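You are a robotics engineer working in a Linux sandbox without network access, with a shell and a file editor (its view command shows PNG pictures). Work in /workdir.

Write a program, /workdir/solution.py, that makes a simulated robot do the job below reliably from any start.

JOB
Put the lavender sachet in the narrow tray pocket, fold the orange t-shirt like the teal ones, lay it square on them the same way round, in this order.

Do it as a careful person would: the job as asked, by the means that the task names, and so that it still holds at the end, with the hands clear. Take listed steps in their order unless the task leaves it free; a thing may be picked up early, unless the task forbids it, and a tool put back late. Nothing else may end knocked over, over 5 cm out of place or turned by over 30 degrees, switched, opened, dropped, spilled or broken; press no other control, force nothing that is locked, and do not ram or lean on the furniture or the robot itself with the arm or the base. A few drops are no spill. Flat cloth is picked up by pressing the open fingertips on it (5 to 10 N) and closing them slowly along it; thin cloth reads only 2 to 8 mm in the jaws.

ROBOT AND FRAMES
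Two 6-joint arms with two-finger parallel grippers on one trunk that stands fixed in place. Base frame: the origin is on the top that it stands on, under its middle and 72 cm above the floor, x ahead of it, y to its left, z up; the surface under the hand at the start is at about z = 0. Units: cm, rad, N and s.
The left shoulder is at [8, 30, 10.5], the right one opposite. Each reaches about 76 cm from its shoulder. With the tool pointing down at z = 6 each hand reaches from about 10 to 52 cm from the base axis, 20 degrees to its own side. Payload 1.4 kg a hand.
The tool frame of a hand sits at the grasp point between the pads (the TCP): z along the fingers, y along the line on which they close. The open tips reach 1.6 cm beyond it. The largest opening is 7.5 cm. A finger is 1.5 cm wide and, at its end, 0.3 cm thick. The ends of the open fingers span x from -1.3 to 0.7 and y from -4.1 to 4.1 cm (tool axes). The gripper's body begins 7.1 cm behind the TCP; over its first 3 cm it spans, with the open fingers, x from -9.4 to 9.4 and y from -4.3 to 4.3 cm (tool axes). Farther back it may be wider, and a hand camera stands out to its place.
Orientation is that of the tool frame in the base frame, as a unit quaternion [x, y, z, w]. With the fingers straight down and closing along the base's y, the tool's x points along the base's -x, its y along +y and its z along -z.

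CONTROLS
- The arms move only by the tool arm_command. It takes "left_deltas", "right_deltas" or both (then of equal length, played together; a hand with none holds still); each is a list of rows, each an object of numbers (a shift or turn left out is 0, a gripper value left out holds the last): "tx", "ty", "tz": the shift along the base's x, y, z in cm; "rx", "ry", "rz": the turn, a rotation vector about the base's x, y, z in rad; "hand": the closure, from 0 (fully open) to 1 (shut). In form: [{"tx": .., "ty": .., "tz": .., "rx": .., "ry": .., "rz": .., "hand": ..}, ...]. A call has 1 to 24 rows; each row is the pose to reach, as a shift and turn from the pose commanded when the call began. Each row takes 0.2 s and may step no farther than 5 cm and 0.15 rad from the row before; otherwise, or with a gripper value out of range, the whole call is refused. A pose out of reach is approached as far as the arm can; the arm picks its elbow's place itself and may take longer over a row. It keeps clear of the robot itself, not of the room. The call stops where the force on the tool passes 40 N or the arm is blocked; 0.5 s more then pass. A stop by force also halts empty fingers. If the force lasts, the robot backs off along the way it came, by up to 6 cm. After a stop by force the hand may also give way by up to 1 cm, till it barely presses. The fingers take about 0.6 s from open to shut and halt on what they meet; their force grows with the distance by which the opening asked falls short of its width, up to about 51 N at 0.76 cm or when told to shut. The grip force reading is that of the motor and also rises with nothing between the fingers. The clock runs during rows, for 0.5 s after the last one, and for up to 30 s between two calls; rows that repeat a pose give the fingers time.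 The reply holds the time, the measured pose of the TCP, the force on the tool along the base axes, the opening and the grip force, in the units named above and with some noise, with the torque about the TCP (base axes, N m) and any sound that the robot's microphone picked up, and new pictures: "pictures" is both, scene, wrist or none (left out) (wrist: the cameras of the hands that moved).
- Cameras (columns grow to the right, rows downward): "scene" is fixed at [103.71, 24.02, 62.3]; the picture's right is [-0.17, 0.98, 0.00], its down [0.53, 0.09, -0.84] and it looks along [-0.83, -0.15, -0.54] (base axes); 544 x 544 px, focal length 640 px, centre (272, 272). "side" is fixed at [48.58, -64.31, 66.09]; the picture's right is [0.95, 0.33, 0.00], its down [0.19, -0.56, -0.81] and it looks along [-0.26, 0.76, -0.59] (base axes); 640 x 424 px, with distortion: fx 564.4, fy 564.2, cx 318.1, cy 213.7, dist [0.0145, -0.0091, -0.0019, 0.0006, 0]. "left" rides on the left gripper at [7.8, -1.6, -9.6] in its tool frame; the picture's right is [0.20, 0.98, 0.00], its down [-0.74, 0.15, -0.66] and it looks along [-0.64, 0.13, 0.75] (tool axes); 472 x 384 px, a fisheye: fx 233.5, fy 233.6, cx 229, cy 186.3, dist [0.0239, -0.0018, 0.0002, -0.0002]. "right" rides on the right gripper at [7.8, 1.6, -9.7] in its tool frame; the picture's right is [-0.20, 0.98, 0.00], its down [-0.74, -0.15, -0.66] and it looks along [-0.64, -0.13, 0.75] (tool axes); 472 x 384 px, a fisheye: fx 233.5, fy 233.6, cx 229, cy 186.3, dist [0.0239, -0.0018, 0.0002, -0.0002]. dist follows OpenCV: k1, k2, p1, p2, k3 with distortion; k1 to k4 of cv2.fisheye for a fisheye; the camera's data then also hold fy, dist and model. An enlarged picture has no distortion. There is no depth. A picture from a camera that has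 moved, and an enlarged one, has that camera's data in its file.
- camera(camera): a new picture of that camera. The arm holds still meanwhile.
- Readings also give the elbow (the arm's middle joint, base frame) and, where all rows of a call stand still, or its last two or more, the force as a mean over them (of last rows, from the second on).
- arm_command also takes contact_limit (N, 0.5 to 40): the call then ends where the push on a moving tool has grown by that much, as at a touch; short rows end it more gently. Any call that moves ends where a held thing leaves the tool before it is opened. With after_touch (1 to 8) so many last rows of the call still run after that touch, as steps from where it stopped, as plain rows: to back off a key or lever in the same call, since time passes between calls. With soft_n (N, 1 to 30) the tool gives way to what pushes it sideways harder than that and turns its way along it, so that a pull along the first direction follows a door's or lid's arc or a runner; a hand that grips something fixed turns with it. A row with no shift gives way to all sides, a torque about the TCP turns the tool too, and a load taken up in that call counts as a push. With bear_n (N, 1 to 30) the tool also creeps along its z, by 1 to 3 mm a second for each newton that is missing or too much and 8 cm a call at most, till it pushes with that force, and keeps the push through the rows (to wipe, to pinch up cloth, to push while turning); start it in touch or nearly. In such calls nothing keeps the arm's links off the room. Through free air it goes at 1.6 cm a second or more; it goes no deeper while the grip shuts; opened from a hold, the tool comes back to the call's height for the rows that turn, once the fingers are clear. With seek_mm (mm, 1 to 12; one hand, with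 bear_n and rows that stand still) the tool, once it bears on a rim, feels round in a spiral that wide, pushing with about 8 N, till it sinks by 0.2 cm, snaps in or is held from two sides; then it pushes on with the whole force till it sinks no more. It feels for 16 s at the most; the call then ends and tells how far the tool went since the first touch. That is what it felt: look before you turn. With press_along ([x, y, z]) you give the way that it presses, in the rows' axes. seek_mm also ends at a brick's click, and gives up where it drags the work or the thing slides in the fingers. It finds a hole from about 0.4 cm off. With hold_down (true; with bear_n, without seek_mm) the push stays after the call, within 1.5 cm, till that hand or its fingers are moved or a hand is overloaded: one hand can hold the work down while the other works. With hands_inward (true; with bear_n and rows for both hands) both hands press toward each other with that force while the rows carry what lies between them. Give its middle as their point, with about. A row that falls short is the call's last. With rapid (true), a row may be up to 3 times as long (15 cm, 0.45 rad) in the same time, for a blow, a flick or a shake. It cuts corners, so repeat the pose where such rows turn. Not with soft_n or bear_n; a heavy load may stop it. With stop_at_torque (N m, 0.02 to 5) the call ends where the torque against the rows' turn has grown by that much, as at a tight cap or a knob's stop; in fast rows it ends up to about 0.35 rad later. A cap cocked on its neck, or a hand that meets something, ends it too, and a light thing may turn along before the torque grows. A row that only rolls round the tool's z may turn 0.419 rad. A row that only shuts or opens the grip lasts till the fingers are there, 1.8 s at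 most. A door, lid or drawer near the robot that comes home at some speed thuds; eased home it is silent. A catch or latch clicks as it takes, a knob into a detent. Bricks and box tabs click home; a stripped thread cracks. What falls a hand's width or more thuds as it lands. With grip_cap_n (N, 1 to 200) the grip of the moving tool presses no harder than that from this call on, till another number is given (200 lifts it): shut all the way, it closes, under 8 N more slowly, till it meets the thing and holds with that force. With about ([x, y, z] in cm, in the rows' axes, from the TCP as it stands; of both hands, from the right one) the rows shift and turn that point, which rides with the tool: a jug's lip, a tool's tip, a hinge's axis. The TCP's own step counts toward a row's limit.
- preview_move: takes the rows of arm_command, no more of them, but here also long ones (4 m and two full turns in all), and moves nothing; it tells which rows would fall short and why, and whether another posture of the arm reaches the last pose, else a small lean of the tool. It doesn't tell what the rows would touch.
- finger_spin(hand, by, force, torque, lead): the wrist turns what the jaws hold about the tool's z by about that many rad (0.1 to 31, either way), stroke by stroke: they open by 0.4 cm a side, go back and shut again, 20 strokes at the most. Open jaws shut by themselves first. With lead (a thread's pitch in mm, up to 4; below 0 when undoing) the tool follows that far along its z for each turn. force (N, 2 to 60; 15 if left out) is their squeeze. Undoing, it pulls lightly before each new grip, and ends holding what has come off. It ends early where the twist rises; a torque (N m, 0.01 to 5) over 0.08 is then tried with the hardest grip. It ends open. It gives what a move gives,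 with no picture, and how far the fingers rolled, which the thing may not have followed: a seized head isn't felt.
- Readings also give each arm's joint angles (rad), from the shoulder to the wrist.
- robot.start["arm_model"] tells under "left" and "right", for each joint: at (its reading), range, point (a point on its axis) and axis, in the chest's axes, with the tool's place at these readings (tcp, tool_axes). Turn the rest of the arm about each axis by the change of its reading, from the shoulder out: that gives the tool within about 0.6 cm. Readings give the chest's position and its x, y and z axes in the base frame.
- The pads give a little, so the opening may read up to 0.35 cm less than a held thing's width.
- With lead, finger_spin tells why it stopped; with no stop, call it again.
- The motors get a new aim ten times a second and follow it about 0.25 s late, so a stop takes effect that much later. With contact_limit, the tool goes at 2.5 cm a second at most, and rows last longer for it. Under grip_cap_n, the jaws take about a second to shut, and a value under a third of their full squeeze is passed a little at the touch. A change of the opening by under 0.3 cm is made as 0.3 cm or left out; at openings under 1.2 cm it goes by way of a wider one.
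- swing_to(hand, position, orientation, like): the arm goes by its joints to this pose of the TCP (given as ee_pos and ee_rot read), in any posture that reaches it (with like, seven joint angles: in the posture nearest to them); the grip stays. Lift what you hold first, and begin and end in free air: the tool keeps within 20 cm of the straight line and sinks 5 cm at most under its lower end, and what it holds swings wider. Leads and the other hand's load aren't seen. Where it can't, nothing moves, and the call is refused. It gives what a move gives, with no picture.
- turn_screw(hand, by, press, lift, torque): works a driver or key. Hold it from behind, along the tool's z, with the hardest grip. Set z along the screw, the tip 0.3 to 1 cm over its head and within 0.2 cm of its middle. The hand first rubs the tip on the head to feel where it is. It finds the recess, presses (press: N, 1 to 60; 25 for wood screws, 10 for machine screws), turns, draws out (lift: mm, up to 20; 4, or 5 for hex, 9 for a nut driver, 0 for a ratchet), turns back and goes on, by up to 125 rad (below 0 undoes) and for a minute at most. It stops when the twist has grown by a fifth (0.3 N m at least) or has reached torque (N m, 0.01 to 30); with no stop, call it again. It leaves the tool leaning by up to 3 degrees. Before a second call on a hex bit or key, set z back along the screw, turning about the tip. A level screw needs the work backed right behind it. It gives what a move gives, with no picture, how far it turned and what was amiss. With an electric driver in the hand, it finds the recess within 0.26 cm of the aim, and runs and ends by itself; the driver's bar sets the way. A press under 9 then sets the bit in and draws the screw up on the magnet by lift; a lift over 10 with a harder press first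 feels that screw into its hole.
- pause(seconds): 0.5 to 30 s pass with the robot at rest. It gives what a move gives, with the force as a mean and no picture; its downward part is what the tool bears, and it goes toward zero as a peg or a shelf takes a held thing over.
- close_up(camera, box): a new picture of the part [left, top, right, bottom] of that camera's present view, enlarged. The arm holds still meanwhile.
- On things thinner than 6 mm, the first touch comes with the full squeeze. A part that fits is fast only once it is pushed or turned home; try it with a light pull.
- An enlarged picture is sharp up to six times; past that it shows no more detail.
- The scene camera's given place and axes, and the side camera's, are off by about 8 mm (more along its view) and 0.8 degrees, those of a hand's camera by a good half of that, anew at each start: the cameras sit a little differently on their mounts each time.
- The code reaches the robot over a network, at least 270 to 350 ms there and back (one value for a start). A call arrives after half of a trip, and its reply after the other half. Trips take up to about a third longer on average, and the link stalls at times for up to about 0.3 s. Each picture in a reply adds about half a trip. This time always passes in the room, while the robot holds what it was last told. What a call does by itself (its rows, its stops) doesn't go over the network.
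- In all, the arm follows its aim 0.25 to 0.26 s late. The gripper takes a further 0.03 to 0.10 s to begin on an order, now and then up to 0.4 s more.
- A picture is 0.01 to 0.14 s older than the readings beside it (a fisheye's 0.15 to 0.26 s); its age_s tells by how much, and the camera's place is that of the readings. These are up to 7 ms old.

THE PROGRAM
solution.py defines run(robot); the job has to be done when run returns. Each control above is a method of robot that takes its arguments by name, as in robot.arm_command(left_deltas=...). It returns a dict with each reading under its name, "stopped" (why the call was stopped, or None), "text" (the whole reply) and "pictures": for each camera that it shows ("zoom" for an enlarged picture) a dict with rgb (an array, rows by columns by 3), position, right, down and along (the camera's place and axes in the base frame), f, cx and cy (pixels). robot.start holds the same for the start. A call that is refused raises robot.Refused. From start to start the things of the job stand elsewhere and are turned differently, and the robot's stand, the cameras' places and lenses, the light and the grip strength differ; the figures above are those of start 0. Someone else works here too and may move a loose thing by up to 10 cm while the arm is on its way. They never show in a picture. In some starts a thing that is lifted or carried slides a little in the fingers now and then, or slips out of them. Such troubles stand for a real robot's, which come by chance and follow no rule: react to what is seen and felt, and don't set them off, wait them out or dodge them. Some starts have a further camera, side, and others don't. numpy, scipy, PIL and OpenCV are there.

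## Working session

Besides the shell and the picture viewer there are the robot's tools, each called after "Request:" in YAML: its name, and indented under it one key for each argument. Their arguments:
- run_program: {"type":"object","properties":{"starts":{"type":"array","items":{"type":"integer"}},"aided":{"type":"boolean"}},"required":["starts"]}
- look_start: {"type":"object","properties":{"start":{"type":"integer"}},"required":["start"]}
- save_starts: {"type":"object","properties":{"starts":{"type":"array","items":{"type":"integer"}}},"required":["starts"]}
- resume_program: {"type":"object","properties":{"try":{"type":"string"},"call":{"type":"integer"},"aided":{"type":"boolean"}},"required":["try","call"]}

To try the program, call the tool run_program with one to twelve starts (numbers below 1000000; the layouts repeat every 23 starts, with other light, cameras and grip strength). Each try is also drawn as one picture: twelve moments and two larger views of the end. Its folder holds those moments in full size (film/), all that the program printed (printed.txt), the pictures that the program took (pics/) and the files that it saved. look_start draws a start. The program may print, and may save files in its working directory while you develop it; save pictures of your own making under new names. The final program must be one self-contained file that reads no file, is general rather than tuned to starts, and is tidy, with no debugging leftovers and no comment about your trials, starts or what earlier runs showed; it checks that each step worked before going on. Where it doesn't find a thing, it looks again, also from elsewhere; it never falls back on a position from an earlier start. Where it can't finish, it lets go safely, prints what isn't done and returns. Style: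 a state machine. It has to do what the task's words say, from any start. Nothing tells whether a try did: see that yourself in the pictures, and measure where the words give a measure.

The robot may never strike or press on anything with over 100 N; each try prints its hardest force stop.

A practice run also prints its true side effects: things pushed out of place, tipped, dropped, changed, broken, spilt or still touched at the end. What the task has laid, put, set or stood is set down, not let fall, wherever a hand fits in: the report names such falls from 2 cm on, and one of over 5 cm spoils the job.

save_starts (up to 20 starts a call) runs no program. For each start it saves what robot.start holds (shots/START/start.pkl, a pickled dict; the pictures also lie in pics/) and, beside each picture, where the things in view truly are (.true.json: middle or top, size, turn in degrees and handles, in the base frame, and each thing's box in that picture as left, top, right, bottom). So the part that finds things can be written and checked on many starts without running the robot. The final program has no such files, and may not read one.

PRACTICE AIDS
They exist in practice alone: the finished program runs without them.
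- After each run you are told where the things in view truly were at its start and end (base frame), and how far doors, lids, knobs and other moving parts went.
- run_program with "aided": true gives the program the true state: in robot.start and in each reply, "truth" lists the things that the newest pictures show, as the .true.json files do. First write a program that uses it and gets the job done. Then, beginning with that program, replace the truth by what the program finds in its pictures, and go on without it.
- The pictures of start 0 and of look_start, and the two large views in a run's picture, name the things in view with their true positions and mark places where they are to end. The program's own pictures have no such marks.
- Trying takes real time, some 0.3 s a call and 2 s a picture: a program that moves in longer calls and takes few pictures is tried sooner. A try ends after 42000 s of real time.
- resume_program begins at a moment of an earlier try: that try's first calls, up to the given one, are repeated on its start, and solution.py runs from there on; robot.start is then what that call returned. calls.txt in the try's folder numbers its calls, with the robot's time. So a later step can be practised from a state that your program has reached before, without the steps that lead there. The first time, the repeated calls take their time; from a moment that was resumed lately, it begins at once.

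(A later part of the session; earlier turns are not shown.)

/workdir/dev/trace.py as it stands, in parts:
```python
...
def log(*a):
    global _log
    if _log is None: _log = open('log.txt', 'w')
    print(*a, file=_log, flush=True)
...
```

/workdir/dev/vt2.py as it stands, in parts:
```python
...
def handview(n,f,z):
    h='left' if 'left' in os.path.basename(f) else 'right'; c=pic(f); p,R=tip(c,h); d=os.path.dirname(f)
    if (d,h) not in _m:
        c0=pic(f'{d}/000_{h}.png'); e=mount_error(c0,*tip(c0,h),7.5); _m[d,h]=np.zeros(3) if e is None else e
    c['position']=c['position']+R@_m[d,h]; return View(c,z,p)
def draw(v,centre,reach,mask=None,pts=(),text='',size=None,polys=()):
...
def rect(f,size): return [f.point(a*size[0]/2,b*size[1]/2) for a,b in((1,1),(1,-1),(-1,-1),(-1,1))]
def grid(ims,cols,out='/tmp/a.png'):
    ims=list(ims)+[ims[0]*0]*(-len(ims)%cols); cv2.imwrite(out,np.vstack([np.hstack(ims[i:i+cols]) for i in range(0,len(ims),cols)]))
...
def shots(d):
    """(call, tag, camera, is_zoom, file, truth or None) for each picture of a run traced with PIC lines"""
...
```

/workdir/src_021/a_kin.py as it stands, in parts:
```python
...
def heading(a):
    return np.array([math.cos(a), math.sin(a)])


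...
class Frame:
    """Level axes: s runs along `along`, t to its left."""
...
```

```bash
cd /workdir && cat dev/trace.py dev/v019.py build.sh; ls runs; cat pk.py sheet2.py
```

```text
# ================= dev trace (not part of the final program)
import json, os, time, traceback
_log = None
def log(*a):
    global _log
    if _log is None: _log = open('log.txt', 'w')
    print(*a, file=_log, flush=True)
def start_no(): return int(os.getcwd().split('start')[-1].split('_')[0])
r1 = lambda v: np.round(np.asarray(v, float), 1).tolist()
class Stop(Exception): pass
LIMIT = 260
DEV = {'truth': [], 'calls': 0}
def true(name, top=False):
    c = [t for t in DEV['truth'] if name in t['name']]
    return max(c, key=lambda t: t.get('centre', [0, 0, 0])[2]) if c else None

_send = Arms.send
def send(self, rows, options):
    t = time.time(); n = max(map(len, rows.values()))
    g = gap(*(spheres(h, *(tuple(np.array([r[k] for r in rows[h]]) for k in (0, 1)) if h in rows else self.aim[h])) for h in HANDS)).min()
    try: _send(self, rows, options)
    except Trouble as e:
        log('  FAULT', e, '|', self.reading['text'][:300].replace('\n', ' ')); raise
    finally:
        r = self.reading
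        if r.get('truth'): DEV['truth'] = r['truth']
        log(f"[{r['time_s']:.1f} real {time.time() - t:.0f}] n{n} gap{g:.1f}", *(f"{h[0]} cmd{r1(rows[h][-1][0])} at{r1(self.pose(h)[0])} Fz{r[h + '_force'][2]} w{self.width(h)}" for h in rows), '/'.join(r.get('pictures') or ()) if options.get('pictures') else '')
    if r['time_s'] > LIMIT: raise Stop
Arms.send = send

class Counted:
    def __init__(self, robot): self._r = robot; self.start = robot.start; self.Refused = robot.Refused
    def _call(self, name, k):
        DEV['calls'] += 1; r = getattr(self._r, name)(**k)
        if r.get('truth'): DEV['truth'] = r['truth']
        if r.get('pictures'):
            log('  PIC', DEV['calls'], DEV.get('tag') or DEV.get('state'), k.get('camera', '-'), *r['pictures'])
            if name == 'close_up' and k['camera'] not in HANDS and true('orange'): log('TRUTH', DEV.get('tag') or DEV.get('state'), DEV['job'].arms.reading['time_s'], DEV['calls'], json.dumps(true('orange')))
        return r
    def arm_command(self, **k): return self._call('arm_command', k)
    def close_up(self, **k): return self._call('close_up', k)
    def pause(self, **k): return self._call('pause', k)
    def camera(self, **k): return self._call('camera', k)

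def film(job, tag, points, camera='side'):
    pics = job.arms.robot.start['pictures']; camera = camera if camera in pics else 'scene'
    p = dict(pics[camera]); p['position'] = np.array(p['position']); u = project(p, np.array(points, float)); size = np.array(p['rgb'].shape[1::-1])
    DEV['tag'] = tag; job.arms.robot.close_up(camera=camera, box=[int(v) for v in (*np.clip(u.min(0), 0, size - 61), *np.clip(u.max(0), 60, size - 1))]); DEV['tag'] = None

_close = Handling.look_closely
def look_closely(self, hand, grip, z=0.2, farther=0.0):
    seen = grip.point; _close(self, hand, grip, z, farther); s = true('orange'); R = self.arms.aim[hand][1]; err = ''
    if grip.corner and s:
        oc = np.array(s['own_corners'])[:, :2]; i = norm(oc - grip.point).argmin(); err = f'corner{i} scene_err {r1(seen - oc[i])} wrist_err {r1(grip.point - oc[i])}'
    log('  GRIP', hand, r1(grip.point), 'moved', r1(grip.point - seen), err, 'yaw', round(math.degrees(angle(-R[:, 0]))), 'z', np.round(R[:, 2], 2).tolist())
Handling.look_closely = look_closely

_pile = Job.set_pile
def set_pile(self, pile):
    _pile(self, pile); t = true('teal'); po = true('pocket')
    if t and po:
        f = Frame(t['centre'][:2], heading(math.radians(t['yaw'] - 90))); c = pile.point(-PILE[0] / 2)
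        log('  PILE err s', r1(f.s(c)), 't', r1(f.t(c)), 'yaw', r1(math.degrees(wrap(angle(pile.along) - angle(f.along)))), 'pocket', r1(f.s(self.pocket.origin) - f.s(np.array(po['top'][:2]))))
Job.set_pile = set_pile

_measure = Job.measure
def measure(self, outline):
    c = _measure(self, outline); s = true('orange')
    log('  MEASURE hem', r1(self.shirt.origin), 'dir', r1(math.degrees(angle(self.shirt.along))), 'flat', c, 'area', round(area(outline.cloth)),
        'neck s,t', s and r1([self.shirt.s(np.array(s['neck'][:2])), self.shirt.t(np.array(s['neck'][:2]))]))
    return c
Job.measure = measure

_half = Job.half_width
def half_width(self, outline, hand, stations):
    v = _half(self, outline, hand, stations); log('  half_width', hand, stations, v and r1(v)); return v
Job.half_width = half_width

_extents = Job.extents
def extents(frame, points):
    v = _extents(frame, points); log('  extents', r1(v)); return v
Job.extents = staticmethod(extents)

_collar = Job.collar_points
def collar_points(self, outline, frame):
    v = _collar(self, outline, frame); log('  collar', [r1([frame.s(p), frame.t(p)]) for p in v.values()]); return v
Job.collar_points = collar_points

_pocket = Job.find_pocket
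def find_pocket(self):
    _pocket(self); po = true('pocket')
    if po:
        f = Frame(po['top'][:2], heading(math.radians(po['yaw'] - 90))); log('  POCKET err s', r1(f.s(self.pocket.origin)), 'yaw', r1(math.degrees(wrap(angle(self.pocket.along) - angle(f.along)))))
Job.find_pocket = find_pocket

_fold = Job.fold_on_pile
def fold_on_pile(self, near):
    f = _fold(self, near); log('  FOLD', f and r1([self.pile.s(f.origin), math.degrees(wrap(angle(f.along) - angle(self.pile.along)))]), 'expected', r1(self.pile.s(near))); return f
Job.fold_on_pile = fold_on_pile

_hem = Job.hem_middle
def hem_middle(self, outline):
    p = _hem(self, outline); log('  HEM', r1([self.shirt.s(p), self.shirt.t(p)])); return p
Job.hem_middle = hem_middle

_table = Job.find_table
def find_table(self):
    _table(self); log('  EDGE', r1(self.table_edge))
Job.find_table = find_table

def traced(name):
    f = getattr(Job, name)
    def g(self):
        DEV['state'] = name; log('STATE', name, 'frame', self.shirt and r1([*self.shirt.origin, math.degrees(angle(self.shirt.along))]))
        try: return f(self)
        except Trouble as e: log('TROUBLE', name, e); DEV['touched'] = True; raise
    g.__name__ = name; setattr(Job, name, g)

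def verdict():
    s, t, sa, po = true('orange'), true('teal'), true('sachet'), true('pocket')
    if not (s and t): return
    f = Frame(t['centre'][:2], heading(math.radians(t['yaw'] - 90))); q = np.array(s['corners'] + s['own_corners'] + [s['neck']])
    log('END', json.dumps(DEV['truth'])); t0 = DEV['teal0']
    log('TEAL moved', r1(np.array(t['centre']) - t0['centre']), t['yaw'] - t0['yaw'])
    log('VERDICT s', r1(f.s(q[:4, :2])), 't', r1(f.t(q[:4, :2])), 'top', s['top_z'], 'neck', r1([f.s(q[8, :2]), f.t(q[8, :2]), q[8, 2]]), 'own', [r1([f.s(p[:2]), f.t(p[:2]), p[2]]) for p in q[4:8]])

def variants(job, n): pass

def run(robot):
    DEV['truth'] = robot.start.get('truth', []); DEV['teal0'] = true('teal')
    try:
        job = DEV['job'] = Job(Counted(robot)); variants(job, start_no()); log('CAMERA', job.eyes.fixed)
        for name in ('survey', 'stow_sachet', 'check_sachet', 'take_first_sleeve', 'spread_by_sleeves', 'spread_by_hem', 'check_flat', 'fold_sides', 'fold_in_half', 'check_fold', 'stack', 'check_stack'):
            if getattr(Job, name).__qualname__.startswith('Job') or name in DEV.get('retrace', ()): traced(name)
        job.run()
    except Stop: log('STOP'); print('time limit')
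    except Exception as e: log('CRASH', traceback.format_exc()); print('crash', str(e)[:80])
    verdict()

ORDER = [7, 2, 10, 15, 19, 21, 6, 114, 111, 147, 3, 127]
def variants(job, n):
    v = ORDER.index(n) if n in ORDER else n
    job.MODE = v % 3
    job.ARC = (7.5, 10.5)[v // 3 % 2]
    if v % 2: job.PARTS = (Part((8, 11), 11, 15.0, 12.0, 8.4, 0.0, 2.5, 1.3), Job.PARTS[1])
    log('VARIANT mode', job.MODE, 'arc', job.ARC, 'hold', job.PARTS[0].held)

def around(job, far): return [at(job.shirt.point(s, t), z) for s in (-6, far) for t in (-11, 11) for z in (0, 12)]
_move = Arms.move
def move(self, *steps, **k):
    job = DEV.get('job')
    if DEV.get('state') == 'fold_in_half' and len(steps) == 8:
        for part in (steps[:4], steps[4:6], steps[6:]):
            _move(self, *part, **k); film(job, 'swing', around(job, 30 if part[0] is steps[0] else 22))
        DEV['release'] = 1
    else:
        _move(self, *steps, **k)
        if DEV.pop('release', 0): film(job, 'swing', around(job, 22))
Arms.move = move

_check_stack = Job.check_stack
def check_stack(self):
    _check_stack(self)
    film(self, 'end', [at(self.pile.point(s, t), z) for s in (-26, 5) for t in (-13, 13) for z in (0, 8)], self.eyes.fixed)
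    self.arms.move({'left': To(at(self.pile.point(-10), 15), tool(angle(self.pile.along) - 1.3), WIDE_OPEN)}, look=True)
Job.check_stack = check_stack
DEV['retrace'] = ('check_stack',)
LIMIT = 320
#!/bin/bash
# build.sh [extra dev files]: no arguments = the final program
cd /workdir && cat src/a_kin.py src/b_arms.py src/c_see.py src/d_job.py "$@" > solution.py
003_start0
004_start0
005_start1
005_start12
005_start3
005_start4
006_start0
006_start1
006_start10
006_start11
006_start12
006_start14
006_start20
006_start3
006_start4
006_start5
006_start6
006_start8
007_start0
007_start23
008_start0
008_start15
008_start8
009_start11
009_start21
009_start7
010_start0
010_start1
010_start10
010_start11
010_start12
010_start14
010_start20
010_start3
010_start4
010_start5
010_start6
010_start8
011_start0
011_start1
011_start10
011_start11
011_start2
011_start3
011_start4
011_start5
011_start6
011_start7
011_start8
011_start9
012_start0
012_start1
012_start10
012_start12
012_start14
012_start15
012_start2
012_start20
012_start3
012_start4
012_start5
012_start8
013_start0
013_start1
013_start10
013_start12
013_start14
013_start15
013_start2
013_start20
013_start3
013_start4
013_start5
013_start8
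014_start0
014_start1
014_start10
014_start12
014_start14
014_start15
014_start2
014_start20
014_start3
014_start4
014_start5
014_start8
015_start0
015_start1
015_start10
015_start12
015_start14
015_start15
015_start2
015_start20
015_start3
015_start4
015_start5
015_start8
016_start11
016_start13
016_start14
016_start16
016_start17
016_start18
016_start19
016_start21
016_start22
016_start6
016_start7
016_start9
017_start1
017_start15
017_start16
017_start17
017_start18
017_start19
017_start21
017_start22
017_start5
017_start6
017_start7
017_start9
018_start1
018_start10
018_start13
018_start15
018_start17
018_start19
018_start2
018_start21
018_start22
018_start6
018_start7
018_start9
020_start102
020_start111
020_start15
023_start10
023_start111
023_start114
023_start127
023_start147
023_start15
023_start19
023_start2
023_start21
023_start3
023_start6
023_start7
"""pk.py run starts: packet truth on the table (shirt frame), while held on the pile and at the end (pile frame)"""
exec(open('/workdir/dev/vt2.py').read())
run=sys.argv[1]
R=lambda v:np.round(np.array(v,float),1).tolist()
for n in map(int,sys.argv[2:]):
    d=f'runs/{run}_start{n}'; L=open(d+'/log.txt').read().splitlines(); E=json.loads([l for l in L if l.startswith('END')][-1][4:])
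    i=[k for k,l in enumerate(L) if l.startswith('STATE stack')]
    if not i: continue
    i=i[-1]; fr=eval(L[i].split('frame')[1]); S=Frame(fr[:2],heading(math.radians(fr[2])))
    t=max((t for t in E if 'teal' in t['name']),key=lambda t:t['centre'][2]); P=Frame(t['centre'][:2],heading(math.radians(t['yaw']-90)))
    st=stages(d); print('==',n,[l for l in L if 'VARIANT' in l][0],[l.strip() for l in L[i:] if 'extents' in l][:1],[l for l in L if 'PILE err' in l][-1].strip()[:34])
    def show(tag,f,s):
        q=np.array(s['corners']+s['own_corners'][:2]+[s['neck']]); c=np.c_[f.s(q[:,:2]),f.t(q[:,:2]),q[:,2]]; b=c[:4]; o=np.argsort(b[:,0]); nr,fr=b[o[:2]],b[o[2:]]; nr,fr=nr[np.argsort(-nr[:,1])],fr[np.argsort(-fr[:,1])]
        yaw=math.degrees(math.atan2(fr[1,0]-fr[0,0],fr[0,1]-fr[1,1])); ax=math.degrees(angle(fr.mean(0)-c[6]))
        print(f'  {tag:5s} near',R(nr[:,:2]),'far',R(fr[:,:2]),'hem',R(c[4:6,0]),'neck',R(c[6]),'top',s['top_z'],f'| n2f {fr[:,0].mean()-c[6,0]:.1f} foldyaw {yaw:.0f} axis {ax:.0f}')
    a=[x for x in st if x[0]=='check_fold'][-1]; show('table',S,a[1])
    b=[x for x in st if x[0]=='stack']
    for k in ([0,-1] if len(b)>1 else range(len(b))): show('held',P,b[k][1])
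    show('end',P,[t for t in E if 'orange' in t['name']][0])
    W=[l for l in L[i:] if l.startswith('[') and 'l cmd' in l and 'r cmd' in l and 'w0.' in l]
    for l,f in ((W[0],S),(W[-1],P)): print('   hands',[(R([f.s(np.array(eval(p))[:2]),f.t(np.array(eval(p))[:2]),eval(p)[2]]),w) for p,w in re.findall(r'at(\[.*?\]) Fz\S+ (w\S+)',l)],end='')
    print()
"""sheet2.py out cell run tags starts... : one row per start; tags = comma list of tag[:index] of the traced zooms"""
exec(open('/workdir/dev/vt2.py').read())
out,cell,run,tags=sys.argv[1],int(sys.argv[2]),sys.argv[3],sys.argv[4].split(',')
rows=[]
for n in sys.argv[5:]:
    d=f'runs/{run}_start{n}'; st=stages(d); ims=[]
    for t in tags:
        name,_,i=t.partition(':'); c=np.zeros((int(cell*.85),cell,3),np.uint8); fs=[x[3] for x in st if x[0]==name]
        try:
            f=fs[int(i or 0)]; im=cv2.imread(f); s=min(cell/im.shape[1],c.shape[0]/im.shape[0]); im=cv2.resize(im,None,fx=s,fy=s,interpolation=cv2.INTER_AREA)[:c.shape[0],:cell]; c[:im.shape[0],:im.shape[1]]=im
            for col,w in (((0,0,0),3),((255,255,255),1)): cv2.putText(c,n+':'+os.path.basename(f)[:3],(2,12),0,.45,col,w)
        except IndexError: pass
        ims.append(c)
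    rows.append(np.hstack(ims))
k=int(os.environ.get('K',1)); rows+=[rows[0]*0]*(-len(rows)%k)
cv2.imwrite(out,np.vstack([np.hstack(rows[i:i+k]) for i in range(0,len(rows),k)]))
```

```bash
cd /workdir && K=2 python sheet2.py /tmp/a.png 235 023 check_flat:-1,fold_sides:-1,check_fold,end 7 2 10 15 19 21 6 114 111 147 3 127 && cat dev/vt2.py && python pk.py 023 7 10 15 19 6 114 111 3 127
```

```text
"""helpers for offline vision tests (src version)"""
import sys,glob,json,re,time,pickle,os
for f in ('a_kin','b_arms','c_see'): exec(open(f'/workdir/src/{f}.py').read())
EDGE={0:62,1:62,2:62,3:62,4:62,5:67,6:62,7:62,8:62,9:60,10:67,11:62,12:62,13:59,14:62,15:54.5,16:67,17:62,18:59,19:62,20:62,21:62,22:62}
ORDER=[6,7,9,11,13,14,16,17,18,19,21,22]
def things(n): return json.load(open(f'/workdir/shots/{n%23}/pics/000_scene.true.json'))['things']
def thing(n,name): return max((t for t in things(n) if name in t['name']),key=lambda t:t.get('centre',[0,0,0])[2])
def tablemask(n):
    t=thing(n,'laundry tray'); f=Frame(t['centre'][:2],heading(math.radians(t['yaw']-90)))
    return (GRID[...,0]>9)&(GRID[...,0]<EDGE[n%23]-1.5)&(f.t(GRID)<-13)&(f.t(GRID)>-80)
def pic(f):
    c=json.load(open(f[:-4]+'.json')); c['rgb']=cv2.imread(f)[:,:,::-1].copy()
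    for k in('position','right','down','along'): c[k]=np.array(c[k])
    return c
def tip(c,h):
    s=SIDE[h]; C=np.array([[.2*s,.98,0],[-.74,.15*s,-.66],[-.64,.13*s,.75]]); R=np.array([c['right'],c['down'],c['along']]).T@C
    U,_,V=np.linalg.svd(R); R=U@V
    return c['position']+R@[-7.8,1.6*s,11.25],R
_m={}
def handview(n,f,z):
    h='left' if 'left' in os.path.basename(f) else 'right'; c=pic(f); p,R=tip(c,h); d=os.path.dirname(f)
    if (d,h) not in _m:
        c0=pic(f'{d}/000_{h}.png'); e=mount_error(c0,*tip(c0,h),7.5); _m[d,h]=np.zeros(3) if e is None else e
    c['position']=c['position']+R@_m[d,h]; return View(c,z,p)
def draw(v,centre,reach,mask=None,pts=(),text='',size=None,polys=()):
    im=(np.clip(v.rgb,0,1)*255).astype(np.uint8)[:,:,::-1].copy(); im[~v.seen]//=3
    px=lambda p:tuple(int(round(x)) for x in ((np.asarray(p)[:2]-CORNER)*SCALE)[::-1])
    if mask is not None: cv2.drawContours(im,cv2.findContours(mask.astype(np.uint8),cv2.RETR_LIST,cv2.CHAIN_APPROX_NONE)[0],-1,(255,0,0),1)
    for P,col in polys: cv2.polylines(im,[np.array([px(p) for p in P])],True,col,1)
    for p,col in pts:
        if p is not None: cv2.circle(im,px(p),2,col,-1)
    r=int(reach*SCALE); c=px(centre); im=cv2.copyMakeBorder(im,300,300,300,300,0)[c[1]+300-r:c[1]+300+r,c[0]+300-r:c[0]+300+r][::-1,::-1].copy()
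    if size: im=cv2.resize(im,(size,size),interpolation=cv2.INTER_AREA if size<2*r else cv2.INTER_LINEAR)
    cv2.putText(im,text,(2,11),0,.4,(0,0,0),3); cv2.putText(im,text,(2,11),0,.4,(255,255,255),1); return im
def rect(f,size): return [f.point(a*size[0]/2,b*size[1]/2) for a,b in((1,1),(1,-1),(-1,-1),(-1,1))]
def grid(ims,cols,out='/tmp/a.png'):
    ims=list(ims)+[ims[0]*0]*(-len(ims)%cols); cv2.imwrite(out,np.vstack([np.hstack(ims[i:i+cols]) for i in range(0,len(ims),cols)]))
def truths(d): return {l.split()[1]:json.loads(l[l.index('{'):]) for l in open(d+'/log.txt') if l.startswith('TRUTH')}
no=lambda f:int(os.path.basename(f)[:3])
def stages(d):
    """(state tag, truth, scene file, zoom file) for each zoom of a traced run"""
    T=[(l.split()[1],json.loads(l[l.index('{'):])) for l in open(d+'/log.txt') if l.startswith('TRUTH')]
    zs=sorted(glob.glob(d+'/pics/*_zoom.png'))
    return [(tag,t,f"{d}/pics/{no(z)-1:03d}_scene.png",z) for (tag,t),z in zip(T,zs)]
def pictures(d):
    """(state, camera, file) for each picture the program asked for, from the log"""
    L=open(d+'/log.txt').read().splitlines(); st=None; out=[]
    files={c:[f for f in sorted(glob.glob(d+f'/pics/*_{c}.png')) if no(f)>0] for c in('left','right','scene')}
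    for l in L:
        if l.startswith('STATE'): st=l.split()[1]
        m=re.search(r' (scene|left|right|right/left|left/right)$',l) if l.startswith('[') else None
        if m:
            for c in m[1].split('/'):
                if files[c]: out.append((st,c,files[c].pop(0)))
    return out
def shots(d):
    """(call, tag, camera, is_zoom, file, truth or None) for each picture of a run traced with PIC lines"""
    L=open(d+'/log.txt').read().splitlines(); files={}; out=[]
    for i,l in enumerate(L):
        if l.startswith('  PIC'):
            _,call,tag,cam,*names=l.split()
            for nm in names:
                fs=files.setdefault(nm,[f for f in sorted(glob.glob(d+f'/pics/*_{nm}.png')) if no(f)>0])
                t=json.loads(L[i+1][L[i+1].index('{'):]) if i+1<len(L) and L[i+1].startswith('TRUTH') else None
                if fs: out.append((int(call),tag,cam if nm=='zoom' else nm,nm=='zoom',fs.pop(0),t))
    return out
def stages(d): return [(tag,t,None,f) for _,tag,cam,z,f,t in shots(d) if t]
== 7 VARIANT mode 0 arc 7.5 hold 7 ['extents [-5.2, 17.5, -9.8, 9.7]'] PILE err s -0.4 t 0.4 yaw 0.2 pock
  table near [[-3.6, 7.6], [-2.1, -10.1]] far [[16.8, 8.9], [17.5, -8.8]] hem [1.7, -0.2] neck [-2.8, -1.7, 0.3] top 4.0 | n2f 20.0 foldyaw 2 axis 5
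  end   near [[-8.5, 8.4], [-7.4, -9.1]] far [[11.6, 9.6], [12.1, -8.1]] hem [-2.5, -5.2] neck [-7.5, -0.9, 4.9] top 9.2 | n2f 19.4 foldyaw 2 axis 5
   hands [([4.5, 3.7, 0.6], 'w0.95'), ([4.5, -3.1, 1.2], 'w0.72')]   hands [([-0.5, 4.6, 7.1], 'w0.94'), ([-1.2, -2.7, 7.7], 'w0.68')]
== 10 VARIANT mode 2 arc 7.5 hold 7 ['extents [-2.9, 18.7, -9.9, 8.3]'] PILE err s -0.3 t -0.3 yaw -0.2 po
  table near [[-1.8, 7.4], [-1.2, -9.3]] far [[18.3, 8.1], [18.5, -9.7]] hem [0.3, -0.1] neck [-1.5, 0.2, 0.8] top 3.7 | n2f 19.9 foldyaw 1 axis -3
  end   near [[-9.3, 6.8], [-8.1, -10.2]] far [[10.5, 8.4], [10.6, -9.3]] hem [-6.7, -6.5] neck [-8.7, -0.5, 5.0] top 8.7 | n2f 19.3 foldyaw 0 axis 0
   hands [([4.5, 2.7, 1.0], 'w0.86'), ([4.5, -3.2, 1.3], 'w0.76')]   hands [([-2.1, 3.9, 7.0], 'w0.86'), ([-2.5, -3.6, 7.4], 'w0.73')]
== 15 VARIANT mode 0 arc 10.5 hold 11 ['extents [-0.5, 20.0, -9.8, 10.4]'] PILE err s 0.7 t -0.1 yaw 0.4 pock
  table near [[-0.1, 10.2], [0.5, -9.7]] far [[19.1, 10.2], [19.2, -9.8]] hem [0.9, 3.0] neck [-1.3, 1.1, 0.4] top 3.6 | n2f 20.5 foldyaw 0 axis -2
  end   near [[-8.3, 11.4], [-9.9, -6.5]] far [[10.0, 11.2], [9.9, -8.7]] hem [-8.3, -5.0] neck [-9.7, 2.1, 4.9] top 9.3 | n2f 19.6 foldyaw -0 axis -2
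   hands [([4.9, 3.7, 1.1], 'w0.9'), ([4.7, -3.9, 0.9], 'w0.67')]   hands [([-2.2, 5.5, 7.3], 'w0.85'), ([-4.5, -4.3, 8.3], 'w0.62')]
== 19 VARIANT mode 1 arc 10.5 hold 7 ['extents [-4.2, 18.9, -12.6, 9.5]'] PILE err s -0.7 t -0.3 yaw -0.5 po
  table near [[-4.9, 2.9], [-0.1, -12.1]] far [[18.3, 8.8], [19.2, -10.2]] hem [2.1, 1.6] neck [-2.6, -1.9, 0.2] top 4.0 | n2f 21.3 foldyaw 3 axis 3
  end   near [[-9.9, 6.2], [-7.3, -8.5]] far [[11.4, 10.4], [13.5, -8.5]] hem [-1.0, -2.2] neck [-8.6, 0.7, 4.9] top 10.2 | n2f 21.0 foldyaw 7 axis 1
   hands [([4.8, 3.6, 0.7], 'w0.87'), ([4.7, -4.8, 1.4], 'w0.76')]   hands [([0.8, 7.8, 7.6], 'w0.57'), ([-1.7, -2.0, 7.9], 'w0.71')]
== 6 VARIANT mode 0 arc 7.5 hold 7 ['extents [-3.9, 18.9, -10.0, 8.7]'] PILE err s -0.4 t -0.3 yaw 0.7 poc
  table near [[-0.4, 7.4], [-0.7, -9.8]] far [[18.3, 8.3], [18.3, -10.1]] hem [1.4, 1.2] neck [-2.0, -1.3, 0.6] top 4.5 | n2f 20.3 foldyaw -0 axis 1
  end   near [[-9.9, 6.2], [-8.4, -7.7]] far [[11.6, 9.7], [10.9, -9.0]] hem [-5.2, -4.5] neck [-8.3, 1.0, 4.9] top 9.2 | n2f 19.5 foldyaw -2 axis -2
   hands [([4.5, 3.6, 0.6], 'w0.87'), ([4.5, -4.4, 0.9], 'w0.84')]   hands [([-1.7, 4.8, 7.1], 'w0.87'), ([-2.4, -4.6, 7.0], 'w0.72')]
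== 114 VARIANT mode 1 arc 7.5 hold 11 ['extents [-2.6, 19.0, -10.6, 10.7]'] PILE err s 0.4 t -0.1 yaw 1.0 pock
  table near [[-2.4, 9.5], [-2.7, -8.2]] far [[17.7, 10.1], [16.8, -10.0]] hem [-1.9, 3.1] neck [-0.7, -0.4, 0.7] top 4.1 | n2f 17.9 foldyaw -3 axis 1
  end   near [[-5.4, 11.6], [-7.6, -7.2]] far [[9.5, 10.8], [9.6, -8.9]] hem [-4.3, -4.3] neck [-7.4, 1.0, 4.9] top 9.7 | n2f 17.0 foldyaw 0 axis 0
   hands [([4.7, 3.5, 1.3], 'w1.09'), ([5.1, -4.0, 0.6], 'w0.59')]   hands [([-2.0, 5.0, 7.0], 'w1.05'), ([-2.2, -4.3, 6.9], 'w0.55')]
== 111 VARIANT mode 2 arc 7.5 hold 7 ['extents [-1.2, 20.4, -10.4, 7.8]'] PILE err s -0.5 t -0.6 yaw 0.9 poc
  table near [[-1.0, 5.8], [-1.0, -11.6]] far [[19.0, 7.1], [18.6, -11.3]] hem [-0.5, 0.2] neck [-0.8, -1.9, 0.8] top 4.3 | n2f 19.6 foldyaw -1 axis -1
  end   near [[-8.6, 8.7], [-9.4, -7.6]] far [[9.6, 9.6], [9.8, -9.0]] hem [-8.9, -8.0] neck [-9.4, 0.2, 5.2] top 9.5 | n2f 19.1 foldyaw 1 axis 0
   hands [([4.7, 2.1, 0.7], 'w0.8'), ([4.5, -5.2, 1.3], 'w0.8')]   hands [([-2.3, 5.4, 7.5], 'w0.72'), ([-3.9, -2.4, 8.4], 'w0.76')]
== 3 VARIANT mode 1 arc 10.5 hold 7 ['extents [-1.9, 19.4, -9.8, 10.5]'] PILE err s 0.0 t 0.4 yaw 0.9 pocke
  table near [[-2.2, 8.5], [-2.0, -11.2]] far [[17.9, 10.1], [18.3, -11.2]] hem [1.8, 0.9] neck [-2.8, -1.5, 0.2] top 3.7 | n2f 20.9 foldyaw 1 axis 3
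  end   near [[-9.7, 7.8], [-9.2, -9.3]] far [[9.8, 10.8], [10.7, -10.3]] hem [-5.1, -4.6] neck [-8.7, -0.4, 4.9] top 9.5 | n2f 19.0 foldyaw 3 axis 2
   hands [([4.6, 3.3, 0.8], 'w0.65'), ([4.5, -3.7, 1.2], 'w0.75')]   hands [([-2.5, 5.3, 7.0], 'w0.61'), ([-3.2, -3.6, 7.4], 'w0.71')]
== 127 VARIANT mode 2 arc 10.5 hold 11 ['extents [-3.0, 18.7, -9.2, 9.7]'] PILE err s -0.0 t 0.6 yaw 0.6 pock
  table near [[-2.9, 6.2], [-2.0, -9.6]] far [[17.5, 8.9], [17.5, -9.8]] hem [3.6, -0.9] neck [-2.8, -1.5, 0.2] top 4.1 | n2f 20.3 foldyaw 0 axis 3
  end   near [[-8.2, 7.9], [-9.8, -6.8]] far [[11.0, 9.3], [9.9, -9.5]] hem [-3.8, -6.4] neck [-8.5, 0.8, 4.9] top 9.7 | n2f 18.9 foldyaw -3 axis -3
   hands [([4.7, 2.9, 0.6], 'w0.87'), ([4.8, -3.5, 1.1], 'w0.85')]   hands [([-1.4, 5.4, 7.3], 'w0.85'), ([-2.6, -3.1, 8.1], 'w0.79')]
```

View /tmp/a.png

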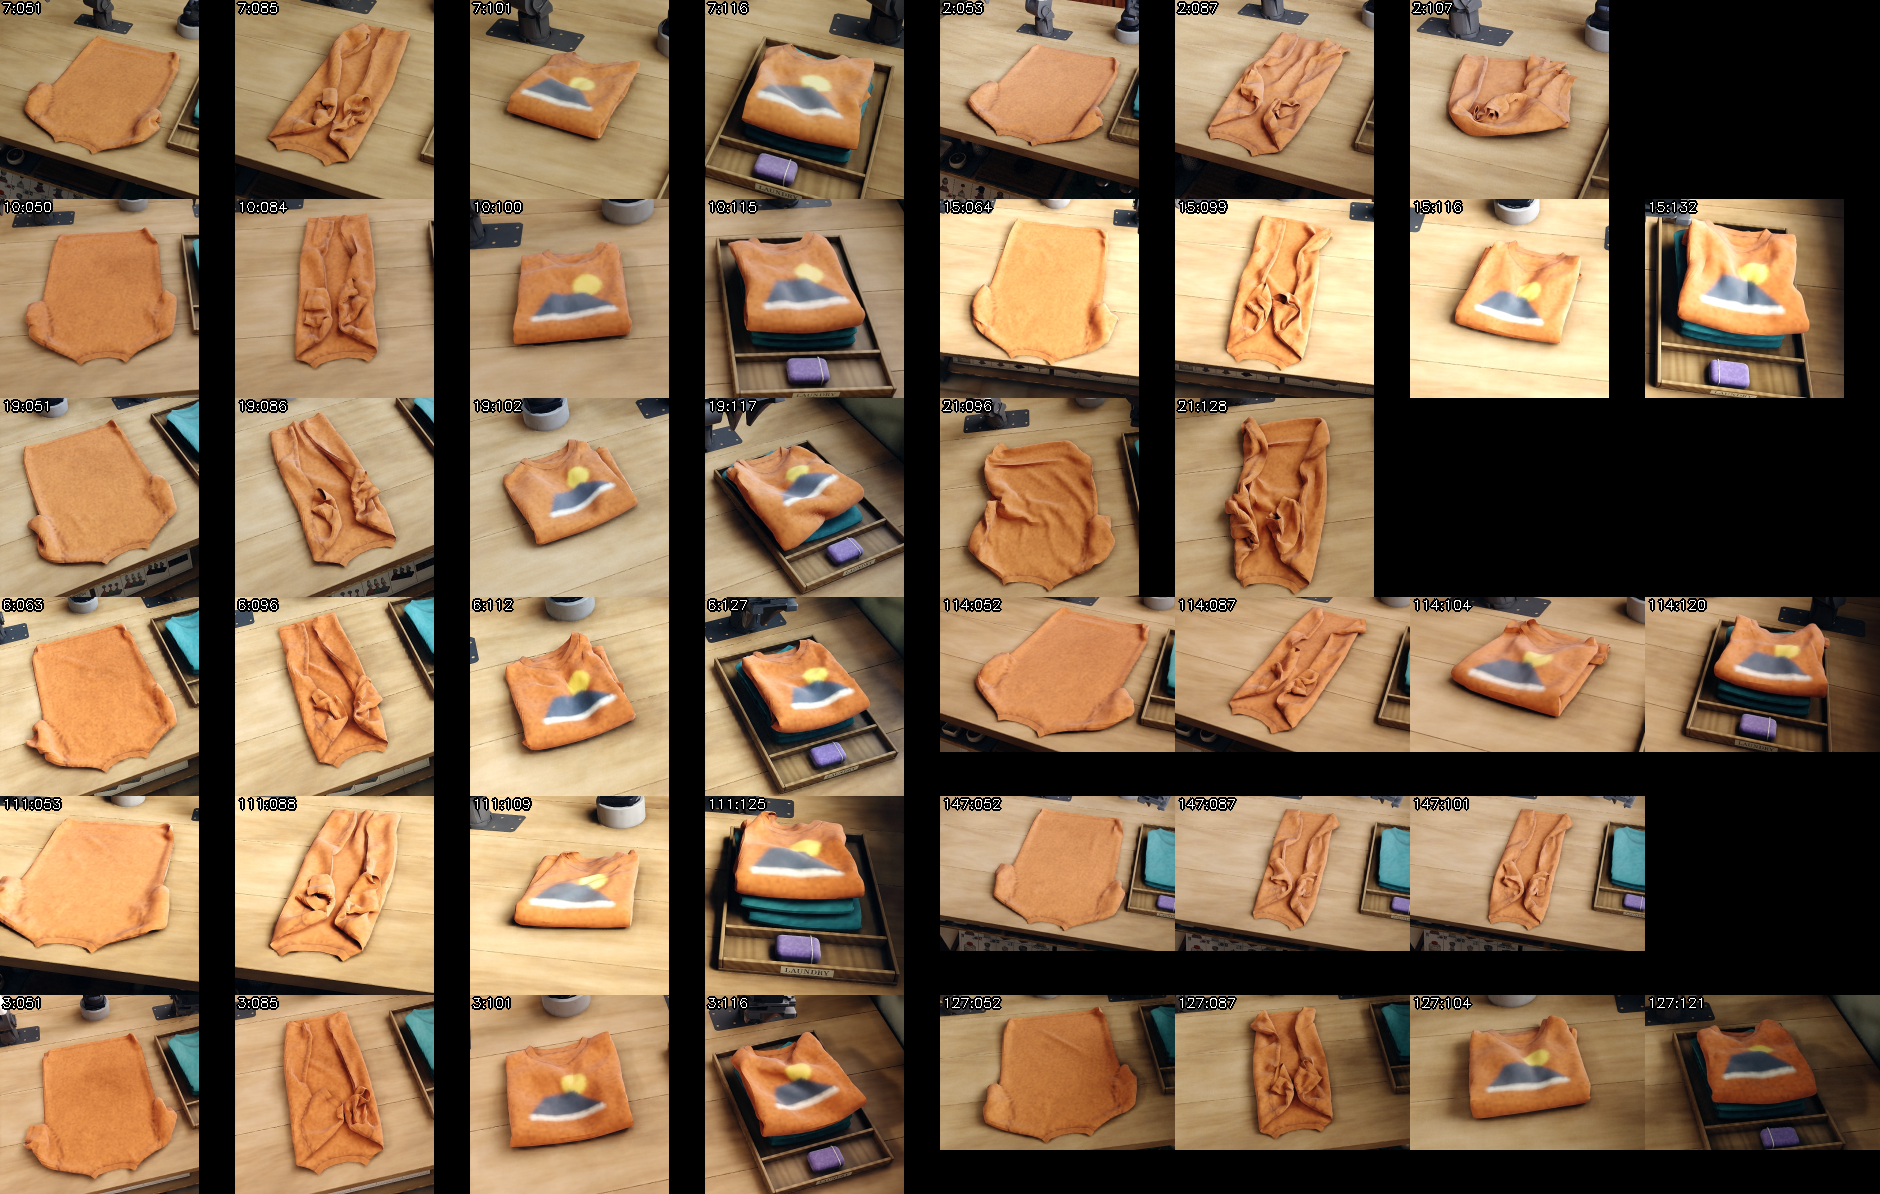

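```bash
cd /workdir && cat > fin.py <<'EOF'
"""fin.py run starts: end zoom + top view from the left wrist"""
exec(open('/workdir/dev/vt2.py').read())
run=sys.argv[1]; ims=[]; C=int(os.environ.get('C',310))
for n in map(int,sys.argv[2:]):
    d=f'runs/{run}_start{n}'; L=open(d+'/log.txt').read().splitlines(); E=json.loads([l for l in L if l.startswith('END')][-1][4:]); S=shots(d)
    z=[x for x in S if x[1]=='end']; c=np.zeros((C,2*C,3),np.uint8)
    if z:
        im=cv2.imread(z[-1][4]); s=C/max(im.shape[:2]); im=cv2.resize(im,None,fx=s,fy=s,interpolation=cv2.INTER_AREA)[:C,:C]; c[:im.shape[0],:im.shape[1]]=im
        t=max((t for t in E if 'teal' in t['name']),key=lambda t:t['centre'][2]); P=Frame(t['centre'][:2],heading(math.radians(t['yaw']-90)))
        f=[x for x in S if x[2]=='left' and not x[3]][-1][4]
        c[:,C:]=draw(handview(n,f,6.0),P.origin,16,size=C,text=str(n),polys=[(rect(P,(22.9,18.9)),(255,255,255))])
    ims.append(c)
grid(ims,int(os.environ.get('K',3)))
EOF
python fin.py 023 10 15 6 3 127 7 111 114 19
```

```text
(no output)
```

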